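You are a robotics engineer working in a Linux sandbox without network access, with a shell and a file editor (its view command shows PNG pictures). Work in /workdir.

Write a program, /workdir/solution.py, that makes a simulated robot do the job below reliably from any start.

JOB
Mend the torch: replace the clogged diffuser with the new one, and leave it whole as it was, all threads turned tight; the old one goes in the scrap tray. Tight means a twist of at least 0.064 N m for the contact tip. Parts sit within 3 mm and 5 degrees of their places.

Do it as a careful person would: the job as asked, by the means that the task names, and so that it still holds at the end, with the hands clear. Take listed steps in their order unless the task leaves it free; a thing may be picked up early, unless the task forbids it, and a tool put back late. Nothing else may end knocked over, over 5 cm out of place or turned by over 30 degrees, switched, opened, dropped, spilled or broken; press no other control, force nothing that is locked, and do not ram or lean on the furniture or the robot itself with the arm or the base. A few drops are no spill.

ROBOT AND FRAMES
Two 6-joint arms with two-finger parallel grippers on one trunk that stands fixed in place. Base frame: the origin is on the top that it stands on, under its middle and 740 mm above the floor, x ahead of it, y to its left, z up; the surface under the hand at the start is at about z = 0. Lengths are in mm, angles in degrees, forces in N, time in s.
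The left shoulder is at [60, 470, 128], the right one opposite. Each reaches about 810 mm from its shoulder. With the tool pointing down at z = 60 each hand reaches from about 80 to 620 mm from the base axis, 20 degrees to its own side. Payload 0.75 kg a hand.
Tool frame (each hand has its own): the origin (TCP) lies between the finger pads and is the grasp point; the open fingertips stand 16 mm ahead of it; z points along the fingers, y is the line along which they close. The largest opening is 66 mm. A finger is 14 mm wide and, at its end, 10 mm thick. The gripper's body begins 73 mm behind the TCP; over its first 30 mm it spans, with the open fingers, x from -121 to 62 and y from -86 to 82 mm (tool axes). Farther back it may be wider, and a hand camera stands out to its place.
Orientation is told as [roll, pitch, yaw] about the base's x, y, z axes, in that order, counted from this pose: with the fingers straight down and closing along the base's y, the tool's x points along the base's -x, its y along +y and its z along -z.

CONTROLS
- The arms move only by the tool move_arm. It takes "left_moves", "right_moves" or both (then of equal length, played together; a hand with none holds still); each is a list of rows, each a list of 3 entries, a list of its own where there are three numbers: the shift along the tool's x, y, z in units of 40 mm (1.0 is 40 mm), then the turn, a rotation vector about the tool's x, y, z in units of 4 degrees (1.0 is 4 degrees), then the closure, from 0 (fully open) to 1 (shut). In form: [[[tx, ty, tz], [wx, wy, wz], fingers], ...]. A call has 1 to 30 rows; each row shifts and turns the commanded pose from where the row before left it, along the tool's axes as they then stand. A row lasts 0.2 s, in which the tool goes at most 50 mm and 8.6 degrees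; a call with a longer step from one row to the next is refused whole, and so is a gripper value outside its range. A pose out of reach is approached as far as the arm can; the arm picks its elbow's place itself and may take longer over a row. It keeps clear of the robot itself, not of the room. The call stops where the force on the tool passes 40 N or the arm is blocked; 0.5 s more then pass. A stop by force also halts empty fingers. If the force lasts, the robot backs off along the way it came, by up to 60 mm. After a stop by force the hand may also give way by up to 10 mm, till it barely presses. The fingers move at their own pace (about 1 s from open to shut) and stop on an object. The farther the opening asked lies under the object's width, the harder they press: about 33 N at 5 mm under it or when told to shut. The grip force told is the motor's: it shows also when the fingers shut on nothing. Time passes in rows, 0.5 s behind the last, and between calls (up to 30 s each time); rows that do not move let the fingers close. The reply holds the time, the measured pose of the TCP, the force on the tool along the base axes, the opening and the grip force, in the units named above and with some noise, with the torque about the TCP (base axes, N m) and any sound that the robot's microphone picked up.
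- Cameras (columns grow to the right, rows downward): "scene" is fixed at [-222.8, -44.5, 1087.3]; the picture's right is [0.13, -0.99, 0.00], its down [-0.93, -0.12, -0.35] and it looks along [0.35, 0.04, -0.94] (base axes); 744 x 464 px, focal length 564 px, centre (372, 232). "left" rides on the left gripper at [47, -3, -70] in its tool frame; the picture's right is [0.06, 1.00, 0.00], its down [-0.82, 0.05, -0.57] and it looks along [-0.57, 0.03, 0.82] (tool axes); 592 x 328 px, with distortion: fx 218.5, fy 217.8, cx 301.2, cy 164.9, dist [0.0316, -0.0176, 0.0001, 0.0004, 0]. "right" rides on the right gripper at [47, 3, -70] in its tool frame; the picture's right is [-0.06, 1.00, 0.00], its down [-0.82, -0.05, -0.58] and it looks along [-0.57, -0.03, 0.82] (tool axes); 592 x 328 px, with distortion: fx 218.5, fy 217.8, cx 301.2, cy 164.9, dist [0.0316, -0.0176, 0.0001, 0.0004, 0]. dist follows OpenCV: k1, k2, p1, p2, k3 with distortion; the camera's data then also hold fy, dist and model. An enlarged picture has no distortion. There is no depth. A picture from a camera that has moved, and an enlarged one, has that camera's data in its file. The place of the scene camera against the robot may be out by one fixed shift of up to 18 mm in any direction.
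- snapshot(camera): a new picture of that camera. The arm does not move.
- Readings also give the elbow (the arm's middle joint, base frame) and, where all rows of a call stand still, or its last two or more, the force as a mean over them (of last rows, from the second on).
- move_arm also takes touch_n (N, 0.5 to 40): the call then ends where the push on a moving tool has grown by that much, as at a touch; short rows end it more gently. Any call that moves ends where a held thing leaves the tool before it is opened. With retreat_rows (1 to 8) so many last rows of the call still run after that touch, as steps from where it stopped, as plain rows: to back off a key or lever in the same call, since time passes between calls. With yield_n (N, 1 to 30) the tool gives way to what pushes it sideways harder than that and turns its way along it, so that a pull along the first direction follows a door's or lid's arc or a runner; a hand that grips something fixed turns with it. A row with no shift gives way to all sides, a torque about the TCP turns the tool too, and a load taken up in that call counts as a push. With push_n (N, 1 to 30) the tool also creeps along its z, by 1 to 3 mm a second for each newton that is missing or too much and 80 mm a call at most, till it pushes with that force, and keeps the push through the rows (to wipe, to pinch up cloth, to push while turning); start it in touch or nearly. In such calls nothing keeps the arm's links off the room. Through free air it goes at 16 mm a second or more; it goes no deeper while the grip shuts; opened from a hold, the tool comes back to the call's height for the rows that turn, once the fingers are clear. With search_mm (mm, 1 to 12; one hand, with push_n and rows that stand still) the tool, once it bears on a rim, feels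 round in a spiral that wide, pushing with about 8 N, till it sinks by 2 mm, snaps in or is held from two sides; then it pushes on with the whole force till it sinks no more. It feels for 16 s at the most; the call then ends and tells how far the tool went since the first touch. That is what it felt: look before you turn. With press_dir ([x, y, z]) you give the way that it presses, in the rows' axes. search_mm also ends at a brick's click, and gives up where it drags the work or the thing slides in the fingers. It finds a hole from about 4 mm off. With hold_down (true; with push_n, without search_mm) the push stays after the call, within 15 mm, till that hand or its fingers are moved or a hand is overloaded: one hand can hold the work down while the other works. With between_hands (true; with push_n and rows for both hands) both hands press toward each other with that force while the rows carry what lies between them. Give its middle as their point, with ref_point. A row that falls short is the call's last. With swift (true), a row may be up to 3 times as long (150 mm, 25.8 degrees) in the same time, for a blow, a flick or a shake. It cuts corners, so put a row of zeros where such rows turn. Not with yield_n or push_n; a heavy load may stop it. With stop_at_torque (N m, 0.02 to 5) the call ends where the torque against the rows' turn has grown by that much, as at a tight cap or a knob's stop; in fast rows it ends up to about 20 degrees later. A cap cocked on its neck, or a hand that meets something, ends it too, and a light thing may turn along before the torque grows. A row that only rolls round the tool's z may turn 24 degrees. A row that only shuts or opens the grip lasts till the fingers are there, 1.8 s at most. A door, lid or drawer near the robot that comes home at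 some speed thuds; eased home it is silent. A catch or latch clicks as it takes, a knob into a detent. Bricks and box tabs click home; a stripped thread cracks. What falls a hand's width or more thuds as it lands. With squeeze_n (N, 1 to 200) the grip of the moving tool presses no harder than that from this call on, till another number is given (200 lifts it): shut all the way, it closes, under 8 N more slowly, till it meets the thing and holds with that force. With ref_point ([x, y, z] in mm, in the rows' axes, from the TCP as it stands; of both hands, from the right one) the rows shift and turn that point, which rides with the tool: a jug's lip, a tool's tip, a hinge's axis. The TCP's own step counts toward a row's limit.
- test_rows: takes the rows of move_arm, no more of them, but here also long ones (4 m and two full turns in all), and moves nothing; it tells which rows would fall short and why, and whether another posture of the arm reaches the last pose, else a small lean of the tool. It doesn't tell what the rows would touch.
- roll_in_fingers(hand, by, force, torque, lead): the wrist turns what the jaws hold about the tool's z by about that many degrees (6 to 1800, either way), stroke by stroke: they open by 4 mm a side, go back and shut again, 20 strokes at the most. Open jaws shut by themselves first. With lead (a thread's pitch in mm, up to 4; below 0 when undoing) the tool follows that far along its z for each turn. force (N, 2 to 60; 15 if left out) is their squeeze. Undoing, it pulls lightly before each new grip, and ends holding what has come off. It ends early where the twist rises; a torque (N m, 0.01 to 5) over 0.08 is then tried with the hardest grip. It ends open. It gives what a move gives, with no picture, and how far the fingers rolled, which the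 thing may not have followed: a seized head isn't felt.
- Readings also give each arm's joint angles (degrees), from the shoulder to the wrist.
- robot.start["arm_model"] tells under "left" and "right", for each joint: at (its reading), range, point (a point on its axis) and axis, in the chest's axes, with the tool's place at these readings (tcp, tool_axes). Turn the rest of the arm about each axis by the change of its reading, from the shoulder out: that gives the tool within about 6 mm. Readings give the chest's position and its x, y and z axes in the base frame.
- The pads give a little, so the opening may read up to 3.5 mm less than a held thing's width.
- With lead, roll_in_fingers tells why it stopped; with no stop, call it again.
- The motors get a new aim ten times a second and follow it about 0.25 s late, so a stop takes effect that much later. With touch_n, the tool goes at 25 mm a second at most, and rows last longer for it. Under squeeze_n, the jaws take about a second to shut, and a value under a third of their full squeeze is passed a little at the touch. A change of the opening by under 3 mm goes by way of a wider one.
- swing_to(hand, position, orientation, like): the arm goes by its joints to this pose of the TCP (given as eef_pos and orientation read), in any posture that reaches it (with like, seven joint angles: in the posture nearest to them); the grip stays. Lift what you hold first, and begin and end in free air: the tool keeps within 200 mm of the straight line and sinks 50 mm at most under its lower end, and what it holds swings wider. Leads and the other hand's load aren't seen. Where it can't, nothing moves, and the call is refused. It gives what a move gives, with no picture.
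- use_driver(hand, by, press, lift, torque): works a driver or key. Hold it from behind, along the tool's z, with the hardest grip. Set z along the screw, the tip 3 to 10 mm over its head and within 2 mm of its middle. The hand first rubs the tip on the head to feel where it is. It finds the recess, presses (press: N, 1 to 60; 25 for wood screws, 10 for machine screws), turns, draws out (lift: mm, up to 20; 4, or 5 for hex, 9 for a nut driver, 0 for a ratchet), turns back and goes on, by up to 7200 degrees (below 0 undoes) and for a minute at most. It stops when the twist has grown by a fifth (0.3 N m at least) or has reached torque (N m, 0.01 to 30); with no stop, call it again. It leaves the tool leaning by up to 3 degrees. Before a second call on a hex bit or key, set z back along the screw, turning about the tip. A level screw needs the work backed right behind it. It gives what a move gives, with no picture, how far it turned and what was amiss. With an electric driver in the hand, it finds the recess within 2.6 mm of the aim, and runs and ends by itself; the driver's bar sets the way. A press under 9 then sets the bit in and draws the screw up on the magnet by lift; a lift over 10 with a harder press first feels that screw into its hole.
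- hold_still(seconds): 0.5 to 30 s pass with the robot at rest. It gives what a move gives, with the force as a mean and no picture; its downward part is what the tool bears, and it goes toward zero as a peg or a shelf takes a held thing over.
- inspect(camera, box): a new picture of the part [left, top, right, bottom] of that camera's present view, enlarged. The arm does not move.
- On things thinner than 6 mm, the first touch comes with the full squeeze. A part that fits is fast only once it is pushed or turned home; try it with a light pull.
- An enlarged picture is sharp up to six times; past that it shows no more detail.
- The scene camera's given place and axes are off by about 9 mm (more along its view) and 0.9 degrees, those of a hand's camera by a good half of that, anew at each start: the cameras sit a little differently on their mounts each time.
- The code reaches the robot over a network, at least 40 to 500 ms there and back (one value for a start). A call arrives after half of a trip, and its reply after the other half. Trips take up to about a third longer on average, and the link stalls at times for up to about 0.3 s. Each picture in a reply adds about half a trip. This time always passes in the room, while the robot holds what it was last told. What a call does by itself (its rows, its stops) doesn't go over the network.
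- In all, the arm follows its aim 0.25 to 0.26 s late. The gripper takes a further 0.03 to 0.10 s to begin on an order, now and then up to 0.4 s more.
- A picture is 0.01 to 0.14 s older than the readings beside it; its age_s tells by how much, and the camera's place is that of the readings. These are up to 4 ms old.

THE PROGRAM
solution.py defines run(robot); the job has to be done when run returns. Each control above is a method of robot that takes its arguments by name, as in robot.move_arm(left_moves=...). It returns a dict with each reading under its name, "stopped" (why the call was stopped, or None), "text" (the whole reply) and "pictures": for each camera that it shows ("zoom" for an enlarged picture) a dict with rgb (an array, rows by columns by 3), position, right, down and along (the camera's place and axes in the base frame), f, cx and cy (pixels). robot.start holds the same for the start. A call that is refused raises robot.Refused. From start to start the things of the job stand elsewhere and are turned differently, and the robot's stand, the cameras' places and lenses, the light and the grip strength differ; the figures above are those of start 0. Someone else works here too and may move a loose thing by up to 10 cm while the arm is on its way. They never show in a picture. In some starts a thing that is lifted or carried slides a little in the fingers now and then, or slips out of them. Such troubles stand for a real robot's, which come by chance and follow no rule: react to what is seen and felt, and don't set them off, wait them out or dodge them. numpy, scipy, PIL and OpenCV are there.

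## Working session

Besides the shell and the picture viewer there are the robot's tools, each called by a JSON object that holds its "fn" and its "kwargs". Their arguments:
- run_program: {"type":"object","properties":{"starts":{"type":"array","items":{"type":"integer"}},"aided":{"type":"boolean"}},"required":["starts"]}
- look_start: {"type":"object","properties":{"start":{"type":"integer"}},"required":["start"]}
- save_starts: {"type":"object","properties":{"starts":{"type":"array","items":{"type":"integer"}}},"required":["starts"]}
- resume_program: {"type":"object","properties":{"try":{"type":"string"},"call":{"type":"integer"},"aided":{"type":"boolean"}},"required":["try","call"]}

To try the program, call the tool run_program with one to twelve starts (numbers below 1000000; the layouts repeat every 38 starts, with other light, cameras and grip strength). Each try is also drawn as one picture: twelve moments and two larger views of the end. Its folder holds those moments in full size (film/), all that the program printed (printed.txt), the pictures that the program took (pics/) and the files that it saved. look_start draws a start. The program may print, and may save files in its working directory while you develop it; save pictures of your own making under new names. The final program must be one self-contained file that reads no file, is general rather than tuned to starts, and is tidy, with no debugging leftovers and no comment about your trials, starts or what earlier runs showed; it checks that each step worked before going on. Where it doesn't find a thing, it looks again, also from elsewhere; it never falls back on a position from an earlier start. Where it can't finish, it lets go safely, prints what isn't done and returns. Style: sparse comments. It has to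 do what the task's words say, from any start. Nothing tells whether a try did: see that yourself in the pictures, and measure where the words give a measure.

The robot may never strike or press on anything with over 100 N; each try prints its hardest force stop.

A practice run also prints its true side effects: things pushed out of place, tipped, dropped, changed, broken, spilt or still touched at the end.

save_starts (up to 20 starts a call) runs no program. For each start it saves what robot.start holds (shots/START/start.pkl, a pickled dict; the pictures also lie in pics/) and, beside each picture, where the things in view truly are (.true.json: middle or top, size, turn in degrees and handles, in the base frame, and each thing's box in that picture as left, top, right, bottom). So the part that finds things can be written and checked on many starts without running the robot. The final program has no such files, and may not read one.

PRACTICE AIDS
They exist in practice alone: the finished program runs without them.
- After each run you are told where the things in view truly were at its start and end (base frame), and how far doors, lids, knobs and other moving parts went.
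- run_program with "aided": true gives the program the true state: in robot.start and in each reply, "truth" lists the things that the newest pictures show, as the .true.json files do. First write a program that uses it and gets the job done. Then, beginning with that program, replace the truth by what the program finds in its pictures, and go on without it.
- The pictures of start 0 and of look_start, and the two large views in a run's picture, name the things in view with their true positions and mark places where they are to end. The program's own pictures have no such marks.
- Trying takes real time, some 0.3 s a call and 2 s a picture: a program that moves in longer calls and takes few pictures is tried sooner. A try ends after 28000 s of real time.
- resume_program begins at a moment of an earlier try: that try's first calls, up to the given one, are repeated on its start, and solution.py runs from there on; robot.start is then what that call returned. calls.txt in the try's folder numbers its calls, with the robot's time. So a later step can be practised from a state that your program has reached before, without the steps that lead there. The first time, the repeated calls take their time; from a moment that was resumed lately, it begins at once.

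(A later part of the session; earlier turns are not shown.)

```bash
cd /workdir; cat src/d_hand.py src/e_room.py
```

```text
# ---------------------------------------------------------------- a hand

FULL_OPENING = 66.0
# Doubt about the six joints' zeros, and about the torch's place: x, y, z and turn.
FIRST_DOUBT = np.r_[np.array([0.6, 0.6, 0.6, 2.5, 2.5, 2.5]) * DEG, 20, 20, 1, 4 * DEG]


def between_fingers(grip):
    up = unit(grip[:3, 2] * [1, 0, 1])
    return frame(np.column_stack([np.cross(Y, up), Y, up]), grip[:3, 3] * [1, 0, 1])


def looks_like(part, view, T):
    """Whether the colours within a part's outline are its own."""
    mask = np.zeros(view.covered.shape, np.uint8)
    cv2.fillConvexPoly(mask, cv2.convexHull(view.pixels(apply(T, part_shape(part).hull())).astype(np.int32)), 1)
    inside = view.img[(mask > 0) & (view.covered == 0)] + 1
    if len(inside) < 50:
        return False
    light = np.percentile(inside[:, 1:].min(1), 92) / np.median(view.img.max(2))
    r, g, b = np.median(inside[inside.sum(1) >= np.median(inside.sum(1))], 0)
    return {TIP: 1.3 * g < r < 2.6 * g and g > 1.15 * b, OLD: light < 0.6 and r > 1.1 * g,
            NEW: light > 1.0 and r < 1.55 * b, NOZZLE: light > 0.7 and r < 1.45 * b}[part]


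class Hand:
    """One arm. Its poses are true ones, in the frame in which the torch was found."""

    def __init__(self, robot, name):
        self.robot, self.name, self.side = robot, name, SIDES[name]
        self.reply, self.closure = robot.start, 0.0
        self.command = self.reading()
        self.lens = View(robot.start["pictures"][name])
        self.told_mount = inv(self.reading()) @ self.lens.T
        self.mount = self.told_mount
        self.errors, self.doubt, self.last_posture = np.zeros(10), np.diag(FIRST_DOUBT ** 2), None
        self.held, self.grip = None, None

    # readings

    def reading(self):
        R = Rotation.from_euler("xyz", self.reply[self.name + "_orientation"], degrees=True).as_matrix()
        return frame(R @ DOWN, self.reply[self.name + "_eef_pos"])

    def opening(self):
        return self.reply[self.name + "_grip_width"]

    def corrected(self, reading, errors=None):
        e = self.errors if errors is None else errors
        q = inverse(self.side, reading)
        return frame(turn(e[9] * Z), e[6:9]) @ forward(self.side, q + e[:6]) @ inv(forward(self.side, q)) @ reading

    def pose(self):
        return self.corrected(self.reading())

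    def as_read(self, T):
        bare = inv(frame(turn(self.errors[9] * Z), self.errors[6:9])) @ T
        q = inverse(self.side, bare)
        return forward(self.side, q - self.errors[:6]) @ inv(forward(self.side, q)) @ bare

    def posture(self, T):
        back = turn(-self.errors[9] * Z)
        return inverse(self.side, frame(back @ T[:3, :3], back @ (T[:3, 3] - self.errors[6:9]))) - self.errors[:6]

    def bearing(self, p):
        d = np.asarray(p)[:2] - shoulder(self.side)[:2]
        return math.atan2(d[1], d[0])

    def point(self):
        """The point of the tool's frame that is steered: the held part's foot, or else the TCP."""
        return self.grip[:3, 3] if self.held else np.zeros(3)

    def foot(self):
        return (self.pose() @ self.grip)[:3, 3]

    def torque(self):
        return float(np.dot(self.reply[self.name + "_ft_torque"], Z))

    def support(self):
        """Upward force on the tool, taken from the shoulder's torque, which carries the least friction."""
        arm = (self.reading()[:3, 3] - shoulder(self.side)) / 1000
        torque = np.cross(arm, self.reply[self.name + "_contact_force"]) + self.reply[self.name + "_ft_torque"]
        return float(torque @ unit(np.cross(arm, Z))) / math.hypot(arm[0], arm[1])

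    # motion

    def play(self, poses, rest=0, **options):
        """Command the poses row by row; False where the call was stopped or a row was out of reach."""
        poses = poses + [poses[-1] if poses else self.command] * rest
        for i in range(0, len(poses), 30):
            chunk = poses[i:i + 30]
            steps = [np.round(untwist(inv(A) @ B) / spread(40, 4), 5).tolist() for A, B in zip([self.command] + chunk, chunk)]
            self.reply = reply = self.robot.move_arm(**{self.name + "_moves": [[d[:3], d[3:], self.closure] for d in steps]}, **options)
            short = re.search(r"out of reach.*?row (\d+)", reply["text"])
            self.command = chunk[min(int(short[1]), len(chunk)) - 1] if short else chunk[-1]
            if reply["stopped"] or short and angle_between(self.command, self.reading()) > 4 * DEG:
                self.command = self.reading()
            if self.held and (self.opening() < self.held.width / 2 or "left the tool" in (reply["stopped"] or "")):
                part, self.held = self.held, None
                raise Lost(part, self)
            if reply["stopped"] or short:
                return False
        return True

    def nudge(self, shift, swing=np.eye(3), speed=20.0, rest=0, **options):
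        R = swing @ self.command[:3, :3]
        end = frame(R, apply(self.command, self.point()) + shift - R @ self.point())
        n = max(1, math.ceil(max(norm((end - self.command)[:3, 3]) / speed, norm(rotvec(swing)) / (5 * DEG))))
        n = n if n < 3 else math.ceil(1.5 * n)
        eased = [t * t * (3 - 2 * t) for t in np.arange(1, n + 1) / n]
        return self.play([between(self.command, end, t) for t in eased], rest, **options)

    def roll(self, angle, step=20 * DEG, rest=0, **options):
        """Turn anticlockwise, as seen from above, about the held part's axis or else the tool's."""
        axis, step = (self.grip, min(step, 8 * DEG)) if self.held else (frame(DOWN), step)
        n = max(1, math.ceil(abs(angle) / step))
        return self.play([self.command @ axis @ frame(turn(angle * i / n * Z)) @ inv(axis) for i in range(1, n + 1)], rest, **options)

    def miss(self, T):
        goal, now = self.as_read(T), self.reading()
        return apply(goal, self.point()) - apply(now, self.point()), rotvec(goal[:3, :3] @ now[:3, :3].T)

    def move(self, T, speed=30.0):
        shift, swing = self.miss(T)
        if not self.nudge(shift, turn(swing), speed):
            if self.reply["stopped"]:
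                raise Failed(f"the {self.name} arm was stopped")
            if gap(self.as_read(T), self.reading()) > 25:
                raise OutOfReach(f"the {self.name} arm does not reach that far")

    def settle(self, T, level=0.7, height=2.5, tilt=0.8, tries=10):
        """Close in on a pose against the joints' friction."""
        for i in range(tries):
            shift, swing = self.miss(T)
            if norm(shift[:2]) < level and abs(shift[2]) < height and norm(swing) < tilt * DEG:
                return True
            gain = 1.0 if norm(shift) > 10 else 0.7
            self.nudge(gain * shift * [1, 1, 1 if abs(shift[2]) > 5 else 0.5], turn(gain * swing))
        return False

    def lower(self, T, force, beyond=6.0, steer=0.5):
        """Go straight down toward a pose until the hand bears with that force, and ease off; gives how far over it the hand got."""
        def step(down):
            shift, swing = self.miss(T)
            self.nudge(steer * shift * [1, 1, 0] - down * Z, turn(0.6 * swing), rest=1)
            return -self.miss(T)[0][2]

        radius, height = norm((T[:3, 3] - shoulder(self.side))[:2]), -self.miss(T)[0][2]
        drag, least = max(self.support(), 1500 / radius), radius / 160
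        for _ in range(70):
            height = step(np.clip(height / 4, least, 6))
            if self.support() > drag + force or height < -beyond:
                break
        for _ in range(8):
            if self.support() < drag + 2:
                break
            step(-least * max(1, (self.support() - drag) / 8))
        return height

    def open_to(self, width):
        self.held, self.closure = None, float(np.clip(1 - width / FULL_OPENING, 0, 1))
        self.play([], 1)

    def shut(self, newtons=200):
        self.closure = 1.0
        self.play([], 2, squeeze_n=newtons)
        return self.opening()

    # sight

    def picture(self, points=None, margin=12):
        """A picture, enlarged round the given points of the tool's frame."""
        if points is None:
            view = View(self.robot.snapshot(camera=self.name)["pictures"][self.name])
        else:
            uv = self.lens.pixels(apply(inv(self.mount), points))
            low, high = np.maximum(uv.min(0) - margin, 0), np.minimum(uv.max(0) + margin, self.lens.size)
            half = np.clip((high - low) / 2, self.lens.size / 10, self.lens.size / 2)
            centre = np.clip((low + high) / 2, half, self.lens.size - half)
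            box = [int(v) for v in np.r_[centre - half, centre + half]]
            view = View(self.robot.inspect(camera=self.name, box=box)["pictures"]["zoom"])
        view.reading = self.reading()
        self.locate_camera(view)
        return view

    def locate_camera(self, view):
        view.T = self.corrected(view.reading) @ self.mount

    def look(self, points=None, margin=12, cover_held=True):
        """A picture with the fingers and what they hold masked out."""
        view = self.picture(points, margin)
        for sign in (1, -1):
            a, b, _, d, e = finger_lines(self.opening(), sign)
            view.cover(apply(inv(self.mount), [b, d, b + 2 * (a - b), d + 1.8 * (e - d), a + [0, sign * 40, -25]]))
        if self.held and cover_held:
            view.cover(apply(inv(self.mount) @ self.grip, part_shape(self.held).hull()), 6)
        return view

    def calibrate(self):
        """Find where the camera truly sits, from the outline of the fingers."""
        view = self.picture()
        shape, guess = fingers_shape(self.opening()), inv(self.told_mount)
        depths = [frame(p=dz * Z) @ guess @ frame(p=dx * X) for dz in range(-15, 16, 3) for dx in (-8, 0, 8)]
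        fits = [Fit(view, shape, guess @ frame(p=T[:3, 3] @ guess[:3, :3] - guess[:3, 3] @ guess[:3, :3]), spread(6, 0.3), guess=guess)
                for _, T in slide(view, shape, depths, 45, 2, 4)]
        best = max(fits, key=lambda fit: fit.match)
        if best.match > 0.88:
            self.mount = inv(best.T)
        return best.match > 0.88

    def sight(self, shape, place, search=False):
        """Look at a fixed thing of known place, and learn from it where the hand truly is."""
        corners = apply(inv(self.pose()) @ place, shape.outline(apply(inv(place) @ self.pose(), self.mount[:3, 3]))[0])
        return self.learn(self.look(corners, 45 if search else 12), shape, place, search)

    def learn(self, view, shape, place, search):
        reading = view.reading

        def seen(errors):
            return inv(self.corrected(reading, errors) @ self.mount) @ place

        q = inverse(self.side, reading)
        moved = 0 if self.last_posture is None else norm((q - self.last_posture)[:5]) / DEG
        doubt = self.doubt + np.diag((FIRST_DOUBT * min(0.02 + 0.004 * moved, 0.3)) ** 2)
        guess = seen(self.errors)
        H = np.column_stack([untwist(inv(guess) @ seen(self.errors + d)) * 1e3 for d in np.diag(FIRST_DOUBT) / 1e3]) / FIRST_DOUBT
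        expected = H @ doubt @ H.T + np.diag(spread(0.3, 0.1) ** 2)
        zoom = view.f / self.lens.f
        starts = [guess]
        if search:
            poses = [guess @ frame(turn(a * DEG * Z), dz * Z) for a in (-4, 0, 4) for dz in (-10, 0, 10)]
            starts = [T for _, T in slide(view, shape, poses, 50 * zoom, max(1, round(zoom)), 3)]
        fits = [Fit(view, shape, T, 4 * expected, (4 * zoom, 3 * zoom, 2 * zoom, 3, 2, 1.4, 1), guess) for T in starts]
        fit = max(fits, key=lambda f: f.match, default=None)
        if fit is None or fit.match < 0.7:
            return False
        noise = 2 * inv(fit.information + inv(100 * expected)) + np.diag(spread(0.15, 0.05) ** 2)
        gain = doubt @ H.T @ inv(H @ doubt @ H.T + noise)
        self.errors = self.errors + gain @ untwist(inv(guess) @ fit.T)
        self.doubt, self.last_posture = doubt - gain @ H @ doubt, q
        return True

    def spot(self, part, places, slack):
        """Where a loose part truly rests, sought close round its supposed places; None if it is not there."""
        shape = loose_shape(part)
        corners = np.vstack([apply(place, shape.hull()) + slack * d for place in places for d in (X, -X, Y, -Y)])
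        view = self.look(apply(inv(self.pose()), corners))
        scale = view.f / max(apply(inv(view.T), middle(part, places[0]))[2], 50)
        tries = [(score, T, place) for place in places
                 for score, T in slide(view, shape, [inv(view.T) @ place], slack * scale + 8, max(1, round(scale / 1.5)))]
        best, found = 0.58 if len(places) == 1 else 0.68, None
        for _, T, place in sorted(tries, key=lambda e: -e[0])[:4]:
            was = middle(part, place)
            place = shifted(place, view.point_at(view.pixels(middle(part, T)), was[2]) - was)
            doubt = spread([5, 5, 2], 0.5) if upright(place) else spread([5, 2, 5], [1, 8, 0.5])
            fit = Fit(view, shape, inv(view.T) @ place, doubt, (2 * scale, scale, 3, 2, 1.4, 1))
            if fit.match > best and fit.count > 40 and looks_like(part, view, fit.T):
                seen = view.T @ fit.T
                ground = was[2] - (part.length if upright(place) else part.width) / 2
                best, found = fit.match, resting(part, np.r_[middle(part, seen)[:2], ground], foot_bearing(seen))
        return found

    def take(self, part, place):
        self.held = part
        self.grip = self.first_grip = between_fingers(inv(self.pose()) @ place)

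    def check_grip(self):
        """See how the held part lies in the fingers, slid or swung; gives how far it has moved there."""
        if self.held is OLD:  # too dark to be seen well, and needs no exact place
            return 0.0
        shape, eye = loose_shape(self.held), inv(self.mount)
        slid = [self.first_grip @ frame(p=-d * Z) for d in np.arange(-4, self.held.length - self.held.grip + 12, 2.0)]
        view = self.look(np.vstack([apply(T, shape.hull()) for T in (slid[0], slid[-1], self.grip)]), 12, False)
        zoom = view.f / self.lens.f

        def best_of(grips, doubt):
            fits = [Fit(view, shape, eye @ T, doubt, (2 * zoom, zoom, 3, 2, 1.4)) for T in grips]
            return max(((f.match - 0.012 * gap(self.mount @ f.T, self.grip) ** 0.6, self.mount @ f.T) for f in fits), key=lambda e: e[0])

        merit, grip = best_of(slid, spread([0.7, 0.5, 1.2], [0.7, 1.2, 1]))
        if merit < 0.72:
            swung = [eye @ frame(turn(a * DEG * Y), 8 * Z) @ frame(p=(dz - 8) * Z) @ self.grip for a in range(-45, 46, 5) for dz in (0, 12)]
            starts = [between_fingers(self.mount @ T) for _, T in slide(view, shape, swung, 30 * zoom, max(1, round(zoom / 1.5)), 8)]
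            other_merit, other_grip = best_of(starts + [self.grip], spread([3, 0.5, 3], [0.7, 3, 1]))
            if other_merit > max(merit + 0.08, 0.6):
                merit, grip, self.first_grip = other_merit, other_grip, between_fingers(other_grip)
        before, self.grip = self.grip, grip if merit > 0.5 else self.grip
        return gap(before, self.grip)

    def holding_at(self, p, yaw):
        """The pose in which the held part rests on p: standing, or lying if it is held crosswise."""
        if abs(self.grip[2, 2]) < 0.4:
            T = pointing_down(p, yaw, -math.atan(self.grip[2, 2] / self.grip[0, 2]))
            return shifted(T, p + self.held.width / 2 * Z - middle(self.held, T @ self.grip))
        return frame(turn((yaw - heading(inv(self.grip))) * Z), p) @ inv(self.grip)


# ---------------------------------------------------------------- keeping clear

def grid(xs, ys, zs, r):
    return [(x, y, z, r) for x in xs for y in ys for z in zs]


# Spheres (x, y, z, r) that fill the gripper's rails, motor, camera and wrist.
GRIPPER = np.array(grid((-20, 20), range(-76, 77, 19), (-83, -93), 10) + grid(range(-111, -30, 20), (-18, 18), (-83, -104, -125), 10)
                   + grid((35, 52), (-14, 14), (-75, -85), 10) + grid([0], [0], (-130, -165, -200), 42), float)
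FINGER = np.array([(2, 5, 9, 7), (0, 8, -8, 11), (-3, 12, -28, 17), (-5, 16, -50, 24)], float)
ELBOW_OUT, ROOMY = 512.0, 30.0


Solid = namedtuple("Solid", "distance corners")


def capsule(a, b, r):
    a, d = np.array(a, float), np.subtract(b, a)
    corners = [ring(end, unit(d), r, 10)[0] for end in (a - 0.6 * r * unit(d), b + 0.6 * r * unit(d))]
    return Solid(lambda P: norm(P - a - np.clip((P - a) @ d / (d @ d), 0, 1)[..., None] * d, axis=-1) - r, np.vstack(corners))


def slab(T, low, high):
    back = inv(T)

    def distance(P):
        P = apply(back, P)
        d = np.maximum(low - P, P - high)
        return norm(np.maximum(d, 0), axis=-1) + np.minimum(d.max(-1), 0)
    return Solid(distance, apply(T, list(product(*zip(low, high)))))


def box_solids(place, size):
    x, y, z = size
    return [slab(place, (-x / 2, -y / 2, 0), (x / 2, y / 2, z))]


def tray_solids(place):
    x, y, z = TRAY * [0.5, 0.5, 1]
    return [slab(place, (a, -y, 0), (a + 5, y, z)) for a in (-x, x - 5)] + [slab(place, (-x, a, 0), (x, a + 5, z)) for a in (-y, y - 5)]


def leaflet_solids(place):
    x, y, z = LEAFLET * [0.5, 0.5, 1]
    return [slab(place @ frame(turn(sign * math.atan2(y, z) * X), sign * y * Y), (-x - 5, -4, 0), (x + 5, 4, math.hypot(y, z) + 3))
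            for sign in (1, -1)]


def torch_solids(place):
    knee, axis = apply(place, KNEE), place[:3, :3] @ HANDLE
    return [slab(place, (-29, -44, 0), (149, 44, 14)), capsule(knee, knee + 50 * axis, 12), capsule(knee + 62 * axis, knee + 150 * axis, 19),
            capsule(knee + 90 * axis, knee + 106 * axis, 26), capsule(*apply(place, [(90, 0, 0), (90, 0, 50)]), 28)]


def part_solids(part, place):
    r = part.width / 2
    return [capsule(*apply(place, [r / 2 * Z, (part.length - r / 2) * Z]), r)]


def arm_solids(hand):
    T = hand.pose()
    joint, wrist = elbow(hand.side, hand.posture(T)), apply(T, -WRIST * Z)
    bars = [((0, 0, -WRIST), (0, 0, -90), 45), ((0, -62, -88), (0, 62, -88), 36), ((-95, 0, -102), (35, 0, -88), 42), ((0, 0, -60), (0, 0, 0), 50)]
    return [capsule(shoulder(hand.side), joint, 40), capsule(joint, wrist, 35)] + [capsule(*apply(T, [a, b]), r) for a, b, r in bars]


class Room:
    """The obstacles by name, and ways between them."""

    def __init__(self, hands):
        self.hands, self.random = hands, np.random.default_rng(1)
        self.solids = {"mast": [capsule((0, 0, 0), (0, 0, 50), 52), capsule((0, 0, 60), (-10, 0, 110), 36), capsule((0, 0, 90), (-169, 0, 577), 22)],
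                       "bases": [capsule(shoulder(side) * [1, 1, 0], shoulder(side), 100) for side in (1, -1)]}

    def obstacles(self, hand, without=()):
        solids = [solid for key, group in self.solids.items() if key not in without for solid in group]
        if hand and "other arm" not in without:
            solids += [solid for other in self.hands if other is not hand for solid in arm_solids(other)]
        return solids

    def gap_at(self, P, without=()):
        return np.min([solid.distance(P) for solid in self.obstacles(None, without)], 0)

    def clearances(self, hand, poses, without=(), opening=None):
        """For each pose, the least gap in mm to the room, the table and the arm's own limits."""
        ends = FINGER + [0, (hand.opening() if opening is None else opening) / 2, 0, 0]
        ends = np.vstack([ends, ends * [1, -1, 1, 1]])
        if hand.held and hand.held not in without:
            r = hand.held.width / 2
            ends = np.vstack([ends, np.c_[apply(hand.grip, np.linspace(r / 2 * Z, (hand.held.length - r / 2) * Z, 5)), np.full(5, r)]])
        spheres = np.vstack([GRIPPER, ends])
        radii, P, limits = np.r_[np.full(8, 30.0), spheres[:, 3]], [], []
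        for T in poses:
            q = hand.posture(T)
            joint, wrist = elbow(hand.side, q), apply(T, -WRIST * Z)
            P.append(np.vstack([np.linspace(joint, wrist, 8), apply(T, spheres[:, :3])]))
            spare = min((q - LOWEST).min(), (HIGHEST - q).min()) / DEG
            slack = UPPER_ARM + FOREARM - math.dist(wrist, shoulder(hand.side))
            limits.append(min(20 + 2 * spare if spare > 0 else 10 * spare, 22 + slack, 2 * (ELBOW_OUT - abs(joint[1]))))
        P = np.array(P)
        gaps = P[..., 2].copy()
        gaps[:, -len(ends):] += 25
        for solid in self.obstacles(hand, without):
            gaps = np.minimum(gaps, solid.distance(P))
        return np.minimum((gaps - radii).min(1), limits)

    def route(self, hand, goal, without=()):
        """Poses that lead to the goal by straight moves, or None."""
        start = hand.pose()
        own = self.clearances(hand, [start, goal], without)

        def passable(A, B, margin):
            n = math.ceil(gap(A, B) / 12) + 1
            poses = [between(A, B, t) for t in np.linspace(0, 1, n)]
            P = np.array([T[:3, 3] for T in poses])
            near = [c - 2 + 0.2 * norm(P - T[:3, 3], axis=1) for c, T in zip(own, (start, goal))]
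            return (self.clearances(hand, poses, without) >= np.minimum(np.minimum(*near), margin)).all()

        for margin, count in ((ROOMY, 0), (ROOMY, 40), (ROOMY, 90), (20, 70), (12, 100)):
            vias = self.vias(hand, start, goal, count)
            nodes = [start, goal] + [T for T, c in zip(vias, self.clearances(hand, vias, without)) if c > min(margin, own.min() - 2)]
            cost, known = np.array([[gap(A, B) + 40 for B in nodes] for A in nodes]), set()
            rolls = np.array([hand.posture(T)[5] for T in nodes])
            cost[np.abs(rolls[:, None] - rolls) > 165 * DEG] = 0
            for _ in range(120):
                lengths, before = dijkstra(cost, indices=0, return_predecessors=True)
                if not np.isfinite(lengths[1]):
                    break
                path = [1]
                while path[0]:
                    path.insert(0, before[path[0]])
                for a, b in zip(path, path[1:]):
                    if (a, b) not in known and not passable(nodes[a], nodes[b], margin):
                        cost[a, b] = cost[b, a] = 0
                        break
                    known.add((a, b))
                else:
                    return [nodes[i] for i in path[1:]]
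        return None

    def vias(self, hand, start, goal, count):
        poses = [shifted(T, up * Z) for T in (start, goal) for up in (40, 90, 150, 210, 260)]
        if count:
            poses += [pointing_down(np.r_[T[:2, 3], z], hand.bearing(T[:3, 3]) + a * DEG, 10 * DEG) for T in (start, goal) for z in (160, 290) for a in (-80, 0, 80)]
        for _ in range(count):
            T = between(start, goal, self.random.choice([0, 1, self.random.random()]))
            p = T[:3, 3] + self.random.normal(0, 60, 3)
            p[2] = self.random.uniform(max(p[2], 80), max(p[2], 330))
            yaw = self.random.choice([heading(T), hand.bearing(p)]) + self.random.normal(0, 20 * DEG)
            poses.append(frame(T[:3, :3], p) if self.random.random() < 0.5 else pointing_down(p, yaw, self.random.uniform(0, 25) * DEG))
        return poses

    def go(self, hand, goal, without=()):
        for _ in range(3):
            path = self.route(hand, goal, without)
            if path is not None:
                try:
                    for T in path:
                        hand.move(T)
                    return
                except OutOfReach:
                    hand.nudge(25 * unit(shoulder(hand.side) - hand.pose()[:3, 3]) * [1, 1, 0])
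        raise Failed(f"the {hand.name} arm finds no clear way")
```

```bash
cd /workdir; cat src/f_search.py src/g_bench.py src/h_plan.py
```

```text
# ---------------------------------------------------------------- finding things

def blobs(mask, least=6):
    """The patches of a mask, largest first, as (centre, mask)."""
    count, labels, stats, centres = cv2.connectedComponentsWithStats(mask.astype(np.uint8))
    return [(centres[i], labels == i) for i in sorted(range(1, count), key=lambda i: -stats[i, 4])[:60] if stats[i, 4] >= least]


def standing(p, yaw=0.0):
    return frame(turn(yaw * Z), (p[0], p[1], 0))


def find_torch(view):
    """The whole torch's place in one picture, and how well it matches."""
    shape, tries = torch_shape([NOZZLE]), []
    for centre, _ in blobs(view.colour("blue"), 25)[:6]:
        grip = view.point_at(centre, 62)
        poses = [inv(view.T) @ standing(grip, a * DEG) @ frame(p=-92 * X) for a in range(0, 360, 6)]
        tries += slide(view, shape, poses, 26, 2, 3)
    best, place = 0.0, None
    for _, T in sorted(tries, key=lambda e: -e[0])[:6]:
        fit = Fit(view, shape, T, spread(20, 5))
        if fit.count > 120 and fit.match > best:
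            seen = view.T @ fit.T
            best, place = fit.match, standing(seen[:3, 3], math.atan2(seen[1, 0], seen[0, 0]))
    return best, place


def box_faces(size):
    x, y, z = np.diag(size)
    corner = -(x + y) / 2
    return [(corner + z, x, y), (corner, x, z), (corner + y, z, x), (corner, z, y), (corner + x, y, z)]


def leaflet_faces():
    x, y, z = np.diag(LEAFLET)
    return [(-(x + y) / 2, x, y / 2 + z), ((x + y) / 2, -x, z - y / 2)]


def find_body(views, colour, faces, near=None, reach=150):
    """The place on the table at which a convex body's outline holds most of its colour, or None."""
    random = np.random.default_rng(2)
    P, N = [], []
    total = sum(norm(np.cross(u, v)) for _, u, v in faces)
    for corner, u, v in faces:
        i = np.arange(round(360 * norm(np.cross(u, v)) / total))[:, None] + 0.5
        P.append(corner + i / len(i) * u + (i * 0.618034 % 1) * v)
        N.append(np.tile(np.cross(u, v) / len(i), (len(i), 1)))
    P, N = np.vstack(P), np.vstack(N)
    seeds, weights = [], []
    for view in views:
        own = view.colour(colour)
        weights.append(np.select([own, view.colour("green"), view.colour("black") | (view.covered > 0)], [1, -1, 0], -0.3))
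        pixels = np.argwhere(own)[:, ::-1]
        for uv in pixels[random.integers(len(pixels), size=1500 // len(views))] if len(pixels) else []:
            p, yaw = P[random.integers(len(P))], random.uniform(0, math.pi)
            seeds.append(np.r_[(view.point_at(uv, p[2]) - turn(yaw * Z) @ p)[:2], yaw])

    def evidence(tries):
        """For each try, the solid angle over all pictures that speaks for it, and the one that was seen at all."""
        c, s, zero = np.cos(tries[:, 2:]), np.sin(tries[:, 2:]), np.zeros((len(tries), 1))
        points, normals = (np.stack([c * A[:, 0] - s * A[:, 1], s * A[:, 0] + c * A[:, 1], zero + A[:, 2]], -1) for A in (P, N))
        points[..., :2] += tries[:, None, :2]
        speaks, seen = 0, 0
        for view, weight in zip(views, weights):
            back = view.T[:3, 3] - points
            uv = view.project(points)
            angle = np.maximum((normals * back).sum(-1), 0) / norm(back, axis=-1) ** 3 * ((uv > 0) & (uv < view.size - 1)).all(-1)
            i = np.clip(np.rint(uv), 0, view.size - 1).astype(int)
            w = weight[i[..., 1], i[..., 0]]
            speaks, seen = speaks + (angle * w).sum(1), seen + (angle * (w != 0)).sum(1)
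        return speaks, seen

    centre, reach = (np.array([100.0, 0]), 560) if near is None else (near[:2], reach)
    tries = np.array([seed for seed in seeds if norm(seed[:2] - centre) < reach])
    if len(tries) == 0:
        return None
    for scale in np.geomspace(1, 0.05, 10):
        best = tries[np.argsort(-evidence(tries)[0])[:12]]
        tries = np.vstack([best, np.repeat(best, 16, 0) + random.normal(0, scale, (16 * len(best), 3)) * [norm(P, axis=1).mean() / 4, norm(P, axis=1).mean() / 4, 0.25]])
    speaks, seen = evidence(best[:1])
    enough = seen[0] > 0.2 * total / min(norm(view.T[:3, 3] - np.r_[best[0, :2], 0]) for view in views) ** 2 / 2
    return standing(best[0], best[0, 2]) if enough and speaks[0] > 0.3 * seen[0] else None


def white_specks(view):
    """Where small white things stand alone on the table."""
    found, green = [], view.colour("green")
    for centre, mask in blobs(cv2.morphologyEx(view.colour("white").astype(np.uint8), cv2.MORPH_CLOSE, np.ones((3, 3))), 4):
        p = view.point_at(centre, 18)
        scale = view.f / apply(inv(view.T), p)[2]
        disc = cv2.dilate(mask.astype(np.uint8), np.ones((2 * int(12 * scale) + 3,) * 2)) > 0
        if 50 < mask.sum() / scale ** 2 < 700 and green[disc & ~mask].mean() > 0.45:
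            found.append(p * [1, 1, 0])
    return found


# ---------------------------------------------------------------- what is on the bench

BODIES = {"tray": ("red", box_faces(TRAY), tray_solids), "block": ("wood", box_faces(BLOCK), lambda place: box_solids(place, BLOCK)),
          "leaflet": ("white", leaflet_faces(), leaflet_solids)}


class Bench:
    """Finds the things, and keeps the room's obstacles in step with them."""

    def __init__(self, hands, room):
        self.hands, self.room = hands, room
        self.torch, self.fitted, self.places, self.views = None, [], {}, []

    def axis(self, height):
        return apply(self.torch, height * Z)

    def set_fitted(self, parts):
        self.fitted = parts
        top = max([POST_TOP] + [part.seat + part.length for part in parts])
        self.room.solids["post"] = [capsule(self.axis(95), self.axis(top - 8), 13)]

    def note(self, thing, place):
        self.places[thing] = place
        if place is None:
            self.room.solids.pop(thing, None)
        else:
            self.room.solids[thing] = BODIES[thing][2](place) if thing in BODIES else part_solids(thing, place)

    def outlooks(self, hand, x=120.0):
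        """Take the hand to places high over its half of the bench, one after the other."""
        for y, yaw, lean in ((225, 80, -12), (120, 85, 0), (140, 45, 0), (140, 125, 0)):
            pose = pointing_down((x, -y * hand.side, 312), yaw * hand.side * DEG, lean * DEG)
            if self.room.clearances(hand, [pose])[0] > 10:
                self.room.go(hand, pose)
                hand.play([], 2)
                yield

    def outlooks_at(self, hand, p, height):
        """Take the hand to two places from which it sees round the point p."""
        poses = [pointing_down(np.r_[p[:2], height + up] - 0.3 * (height + up) * turn(yaw * Z) @ X, yaw)
                 for up in (0, 50, 100) for yaw in hand.bearing(p) + np.array([0, 45, -45, 90, -90, 135, -135]) * DEG]
        poses = [T for T, room in zip(poses, self.room.clearances(hand, poses)) if room > 15 and gap(T, hand.pose()) > 40]
        for pose in poses[:2]:
            self.room.go(hand, pose)
            hand.play([], 2)
            yield

    def tour(self, hand, x):
        views = []
        for _ in self.outlooks(hand, x):
            if hand.mount is hand.told_mount:
                hand.calibrate()
            views.append(hand.look())
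        self.stand_by(hand)
        return views

    def stand_by(self, hand):
        self.room.go(hand, pointing_down((250, -290 * hand.side, 325), 45 * hand.side * DEG))

    def survey(self):
        self.room.solids["unseen"] = [slab(frame(), (-400, -340, 0), (600, 340, 262))]
        seen, best = {hand: [] for hand in self.hands}, (0, None)
        for hand in self.hands:
            if abs(hand.pose()[1, 3]) < 280:
                self.stand_by(hand)
        for x in (120.0, 200.0, 70.0):
            for hand in self.hands:
                views = self.tour(hand, x)
                seen[hand] += views
                if best[0] < 0.85:
                    best = max([best] + [find_torch(view) for view in views[:2]], key=lambda found: found[0])
            if best[0] > 0.72 and all(hand.mount is not hand.told_mount for hand in self.hands) and self.register(seen, best[1]):
                self.views = [view for views in seen.values() for view in views]
                for name, (colour, faces, _) in BODIES.items():
                    self.note(name, find_body(self.views, colour, faces))
                self.note(NEW, self.new_diffuser_in(self.views))
                if self.places["tray"] is not None and self.places[NEW] is not None:
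                    del self.room.solids["unseen"]
                    return
        raise Failed("the torch, the scrap tray or the new diffuser was not found")

    def register(self, seen, torch):
        """Tie both arms to the torch, and put the torch where they agree that it is."""
        for hand, views in seen.items():
            hand.errors, hand.doubt = np.zeros(10), np.diag(FIRST_DOUBT ** 2)
            if not any([hand.learn(view, torch_shape([NOZZLE]), torch, True) for view in views]):
                return False
        mean = np.mean([hand.errors for hand in self.hands], 0)
        back = inv(standing(mean[6:8], mean[9]))
        for hand, views in seen.items():
            hand.errors[6:] = np.r_[apply(back, hand.errors[6:9]), hand.errors[9] - mean[9]]
            for view in views:
                hand.locate_camera(view)
        self.torch = back @ torch
        self.room.solids["torch"] = torch_solids(self.torch)
        self.set_fitted([OLD, TIP, NOZZLE])
        return True

    def new_diffuser_in(self, views):
        """The white speck on which most pictures agree."""
        specks = np.array([p for view in views for p in white_specks(view) if self.room.gap_at(p + 8 * Z, (NEW, "unseen")) > 6]).reshape(-1, 3)
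        agree = norm(specks[:, None] - specks, axis=2) < 10
        if len(specks) == 0 or agree.sum(1).max() < 2:
            return None
        return standing(specks[agree[agree.sum(1).argmax()]].mean(0))

    def bare_table(self, points):
        """How far round each point the table was seen bare."""
        cells = np.stack(np.meshgrid(np.arange(-400, 600, 5.0), np.arange(-500, 500, 5.0), [0.0], indexing="ij"), -1)[:, :, 0]
        bare = np.zeros(cells.shape[:2], bool)
        for view in self.views:
            uv = view.project(cells)
            i = np.clip(np.rint(uv), 0, view.size - 1).astype(int)
            bare |= view.shows(uv) & view.colour("green")[i[..., 1], i[..., 0]]
        room = 5 * cv2.distanceTransform(cv2.medianBlur(np.pad(bare.astype(np.uint8), 1), 3), cv2.DIST_L2, 5)
        i = np.clip(np.rint((np.array(points)[:, :2] - cells[0, 0, :2]) / 5).astype(int) + 1, 0, len(room) - 1)
        return room[i[:, 0], i[:, 1]]

    def ground(self, p):
        """The point of the table, or of the tray's floor or the torch's plate, under p."""
        for place, low, high, height in ((self.places["tray"], -TRAY / 2, TRAY / 2, 4), (self.torch, (-29, -44), (149, 44), 8)):
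            local = apply(inv(place), p)[:2]
            if (local > low[:2]).all() and (local < high[:2]).all():
                return np.r_[p[:2], height]
        return np.r_[p[:2], 0]

    def in_tray(self, p):
        return self.ground(p)[2] == 4

    def tray_is_at(self, hand, p):
        view = hand.look()
        uv = view.project(ring(p, Z, 36, 48)[0])
        i = np.rint(uv[view.shows(uv)]).astype(int)
        return len(i) > 10 and view.colour("green")[i[:, 1], i[:, 0]].mean() < 0.05 and view.colour("red")[i[:, 1], i[:, 0]].mean() > 0.5

    def find_again(self, hand, name):
        views = [hand.look() for _ in self.outlooks(hand)]
        place = find_body(views, *BODIES[name][:2], self.places[name][:3, 3])
        if place is None:
            raise Failed(f"the {name} is not seen")
        self.note(name, place)

    def strays(self, hand, part):
        """Points at which the hand sees something on the table that is not accounted for."""
        view = hand.look()
        marked = {NEW: "white", TIP: "copper", NOZZLE: "white", OLD: "brown"}[part]
        own, green, plain = view.colour(marked), view.colour("green"), view.colour("green") | view.colour("red")
        table = np.zeros_like(view.covered)
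        if green.any():
            cv2.fillConvexPoly(table, cv2.convexHull(cv2.findNonZero(cv2.erode(green.astype(np.uint8), np.ones((2, 2))))), 1)
        for solid in self.room.obstacles(hand, (part, "torch", "unseen")):
            view.cover(apply(inv(view.T), solid.corners), 1)
        free = (table > 0) & (view.covered == 0)
        for solid in self.room.solids["torch"]:
            view.cover(apply(inv(view.T), solid.corners), 1)
        odd = cv2.morphologyEx(((table > 0) & (view.covered == 0) & ~plain).astype(np.uint8), cv2.MORPH_CLOSE, np.ones((3, 3)))
        points = []
        for mask in (odd, own & free):
            for centre, patch in blobs(mask, 5):
                p = view.point_at(centre, part.length / 2 if part is NOZZLE else 10)
                area = patch.sum() * (apply(inv(view.T), p)[2] / view.f) ** 2
                if 30 < area < 3 * part.length * part.width and all(norm(p - other) > 15 for other in points):
                    points.append(p)
        return points

    def identify(self, hand, part, p):
        """The place of a part that stands or lies close to the point p, or None."""
        bearings = [None] + list(np.arange(0, 360 if part in (TIP, NOZZLE) else 180, 12) * DEG)
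        place = hand.spot(part, [resting(part, self.ground(p), a) for a in bearings], 8 + part.length / 3)
        return None if place is None else resting(part, self.ground(middle(part, place)), foot_bearing(place))

    def find(self, hand, part, near):
        """Whether the hand sees a loose part from where it is, and again from a second place."""
        points = sorted(self.strays(hand, part), key=lambda p: norm(p - near) + 300 * (self.ground(p)[2] > 4))
        for first in [place for p in points[:6] if (place := self.identify(hand, part, p)) is not None]:
            for _ in self.outlooks_at(hand, middle(part, first), 170):
                second = self.identify(hand, part, middle(part, first))
                if second is not None and norm(middle(part, second) - middle(part, first)) < 15:
                    self.note(part, second)
                    return True
        return False

    def sight(self, hand):
        shape = torch_shape(self.fitted)
        if not (hand.sight(shape, self.torch) or hand.sight(shape, self.torch, True)):
            raise Failed(f"the {hand.name} hand lost sight of the torch")

    def height_over_seat(self, hand, part):
        """How far a part on the torch stands over its seat, as seen; None if it is not seen there."""
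        shape, place = part_shape(part), shifted(self.torch, part.seat * Z)
        view = hand.look(apply(inv(hand.pose()) @ place, shape.hull()), 20)
        zoom = view.f / hand.lens.f
        fits = [Fit(view, shape, inv(view.T) @ shifted(place, up * Z), spread([0.3, 0.3, 3], [1.2, 1.2, 0.3]), (2 * zoom, zoom, 3, 2, 1.4, 1))
                for up in range(0, 22, 3)]
        fit = max(fits, key=lambda f: f.match)
        return (view.T @ fit.T)[2, 3] - place[2, 3] if fit.match > 0.55 else None


# ---------------------------------------------------------------- choosing poses

def grasps(hand, part, place, to_fit):
    """Ways to take a loose part, as (penalty, the part's place, pose); to_fit asks for a hold in which it can be stood up."""
    if upright(place):
        foot = place[:3, 3]
        return [(abs(a) / 16 + abs(lean) / 3 + up, place, pointing_down(foot + (part.grip + up) * Z, hand.bearing(foot) + a * DEG, lean * DEG))
                for lean in (0, 12, 24, 36, -12) for a in range(-150, 151, 10) for up in (0, 6)]
    centre, ways = middle(part, place), []
    ground = centre - part.width / 2 * Z
    for toward in foot_bearing(place) + np.array([0, math.pi] if part in (OLD, NEW) else [0]):
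        place = resting(part, ground, toward)
        point = apply(place, part.slant_grip * Z) if to_fit else centre
        for a, lean, penalty in ((0, 45, 0), (0, 38, 3), (180, -30, 6)) if to_fit else ((0, 0, 0), (180, 0, 0), (0, 15, 5), (180, 15, 5)):
            pose = pointing_down(point, toward + a * DEG, lean * DEG)
            ways.append((penalty, place, backed(pose, (17 - part.width / 2) / math.cos(lean * DEG))))
    return ways


class Planner:
    def __init__(self, room, bench):
        self.room, self.bench = room, bench

    def roomiest(self, hand, options, without, opening):
        """Of options (penalty, result, poses), the result whose poses have most room for least penalty, and that room."""
        best = (-np.inf, None, -np.inf)
        for penalty, result, poses in sorted(options, key=lambda option: option[0]):
            if ROOMY - penalty <= best[0]:
                break
            room = self.room.clearances(hand, poses, without + ("other arm",), opening).min()
            if min(room, ROOMY) - penalty > best[0]:
                best = (min(room, ROOMY) - penalty, result, room)
        return best[1:]

    def heading_at_torch(self, hand, pose_at, rise, opening, sweep=0.0):
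        """The heading from which the hand can rise, and turn anticlockwise by sweep, most freely; and its room."""
        natural, turns = hand.bearing(self.bench.axis(0)), np.linspace(-sweep / 2, sweep / 2, 9 if sweep else 1)
        options = [(5 * abs(a), natural + a - sweep / 2, [shifted(pose_at(natural + a + t), up * Z) for t in turns for up in (0, rise / 2, rise)])
                   for a in np.arange(-170, 171, 10) * DEG]
        return self.roomiest(hand, options, ("post",), opening)

    def strokes(self, hand, pose_at):
        """The heading at the strokes' clockwise end, and their sweep: two flats of the hexagon, or one where room is short."""
        for sweep in (120 * DEG, 60 * DEG):
            yaw, room = self.heading_at_torch(hand, pose_at, 36, TIP.opening, sweep)
            if room > 18:
                break
        return yaw, sweep

    def grasp(self, hand, part, place, to_fit=True):
        options = [(penalty, (place, pose), [backed(pose, back) for back in (0, 30, 65)]) for penalty, place, pose in grasps(hand, part, place, to_fit)]
        return self.roomiest(hand, options, (part,), part.opening)

    def put_down(self, hand, p, widest=165, wanted=lambda yaw: 0.0):
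        natural = hand.bearing(p)
        options = [(abs(a) * 4 + wanted(natural + a), natural + a, [hand.holding_at(p + up * Z, natural + a) for up in (0, 30, 60)])
                   for a in np.arange(-widest, widest + 1, 15) * DEG]
        return self.roomiest(hand, options, (), hand.held.opening)

    def free_spot(self, hand, taker):
        """A point of the table and a heading at which to put the held part so that taker can pick it up well."""
        part, bench = hand.held, self.bench
        spots = np.array([(x, y, 0.0) for x in range(-140, 361, 20) for y in range(-300, 301, 20)])
        others = [place[:3, 3] for thing, place in bench.places.items() if place is not None and thing not in BODIES] + [bench.axis(0)]
        apart = np.min([norm(spots - p, axis=1) for p in others], 0)
        awkward = sum(np.maximum(np.abs(norm((spots - shoulder(h.side))[:, :2], axis=1) - 380) - 70, 0) for h in {hand, taker})
        bare = np.minimum(bench.bare_table(spots), self.room.gap_at(spots + 10 * Z))
        merit = np.minimum(bare, 90) + 0.3 * np.minimum(apart, 200) - 0.4 * awkward - 0.04 * norm(spots - bench.axis(0), axis=1) - 999 * (bare < 30)
        best = (2, None)
        for p in spots[np.argsort(-merit)[:min(80, (merit > -500).sum())]]:
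            def toward(yaw):
                return foot_bearing(hand.holding_at(p, yaw) @ hand.grip)

            if toward(0) is None:
                yaw, room = self.put_down(hand, p, 60)
            else:
                yaw, room = self.put_down(hand, p, 135, lambda yaw: 20 * abs(wrap(toward(yaw) - taker.bearing(p))))
            if room > best[0] and (taker is not hand or toward(yaw) is not None):
                room = min(room, self.grasp(taker, part, resting(part, p, toward(yaw)))[1])
            best = max(best, (room, (p, yaw)), key=lambda e: e[0])
            if best[0] > 22:
                break
        if best[1] is None:
            raise Failed(f"there is no free place for the {part.name}")
        return best[1]

    def waiting_pose(self, hand, work):
        """A pose that leaves the other hand room at the given points."""
        spots = [shoulder(hand.side) * [1, 1, 0] + 290 * turn(a * hand.side * DEG * Z) @ X + z * Z for a in range(15, 146, 10) for z in (140, 220, 315)]
        poses = [pointing_down(p, hand.bearing(p)) for p in spots]
        apart = np.array([min(norm((p - w)[:2]) for w in work) for p in spots])
        score = 2 * np.minimum(self.room.clearances(hand, poses), 35) + np.minimum(apart, 285) - 0.1 * norm(spots - hand.pose()[:3, 3], axis=1)
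        if hand.held:
            score += 0.7 * np.minimum(self.bench.bare_table(spots), 80) - 0.15 * np.array(spots)[:, 2]
        return poses[np.argmax(score)]
```

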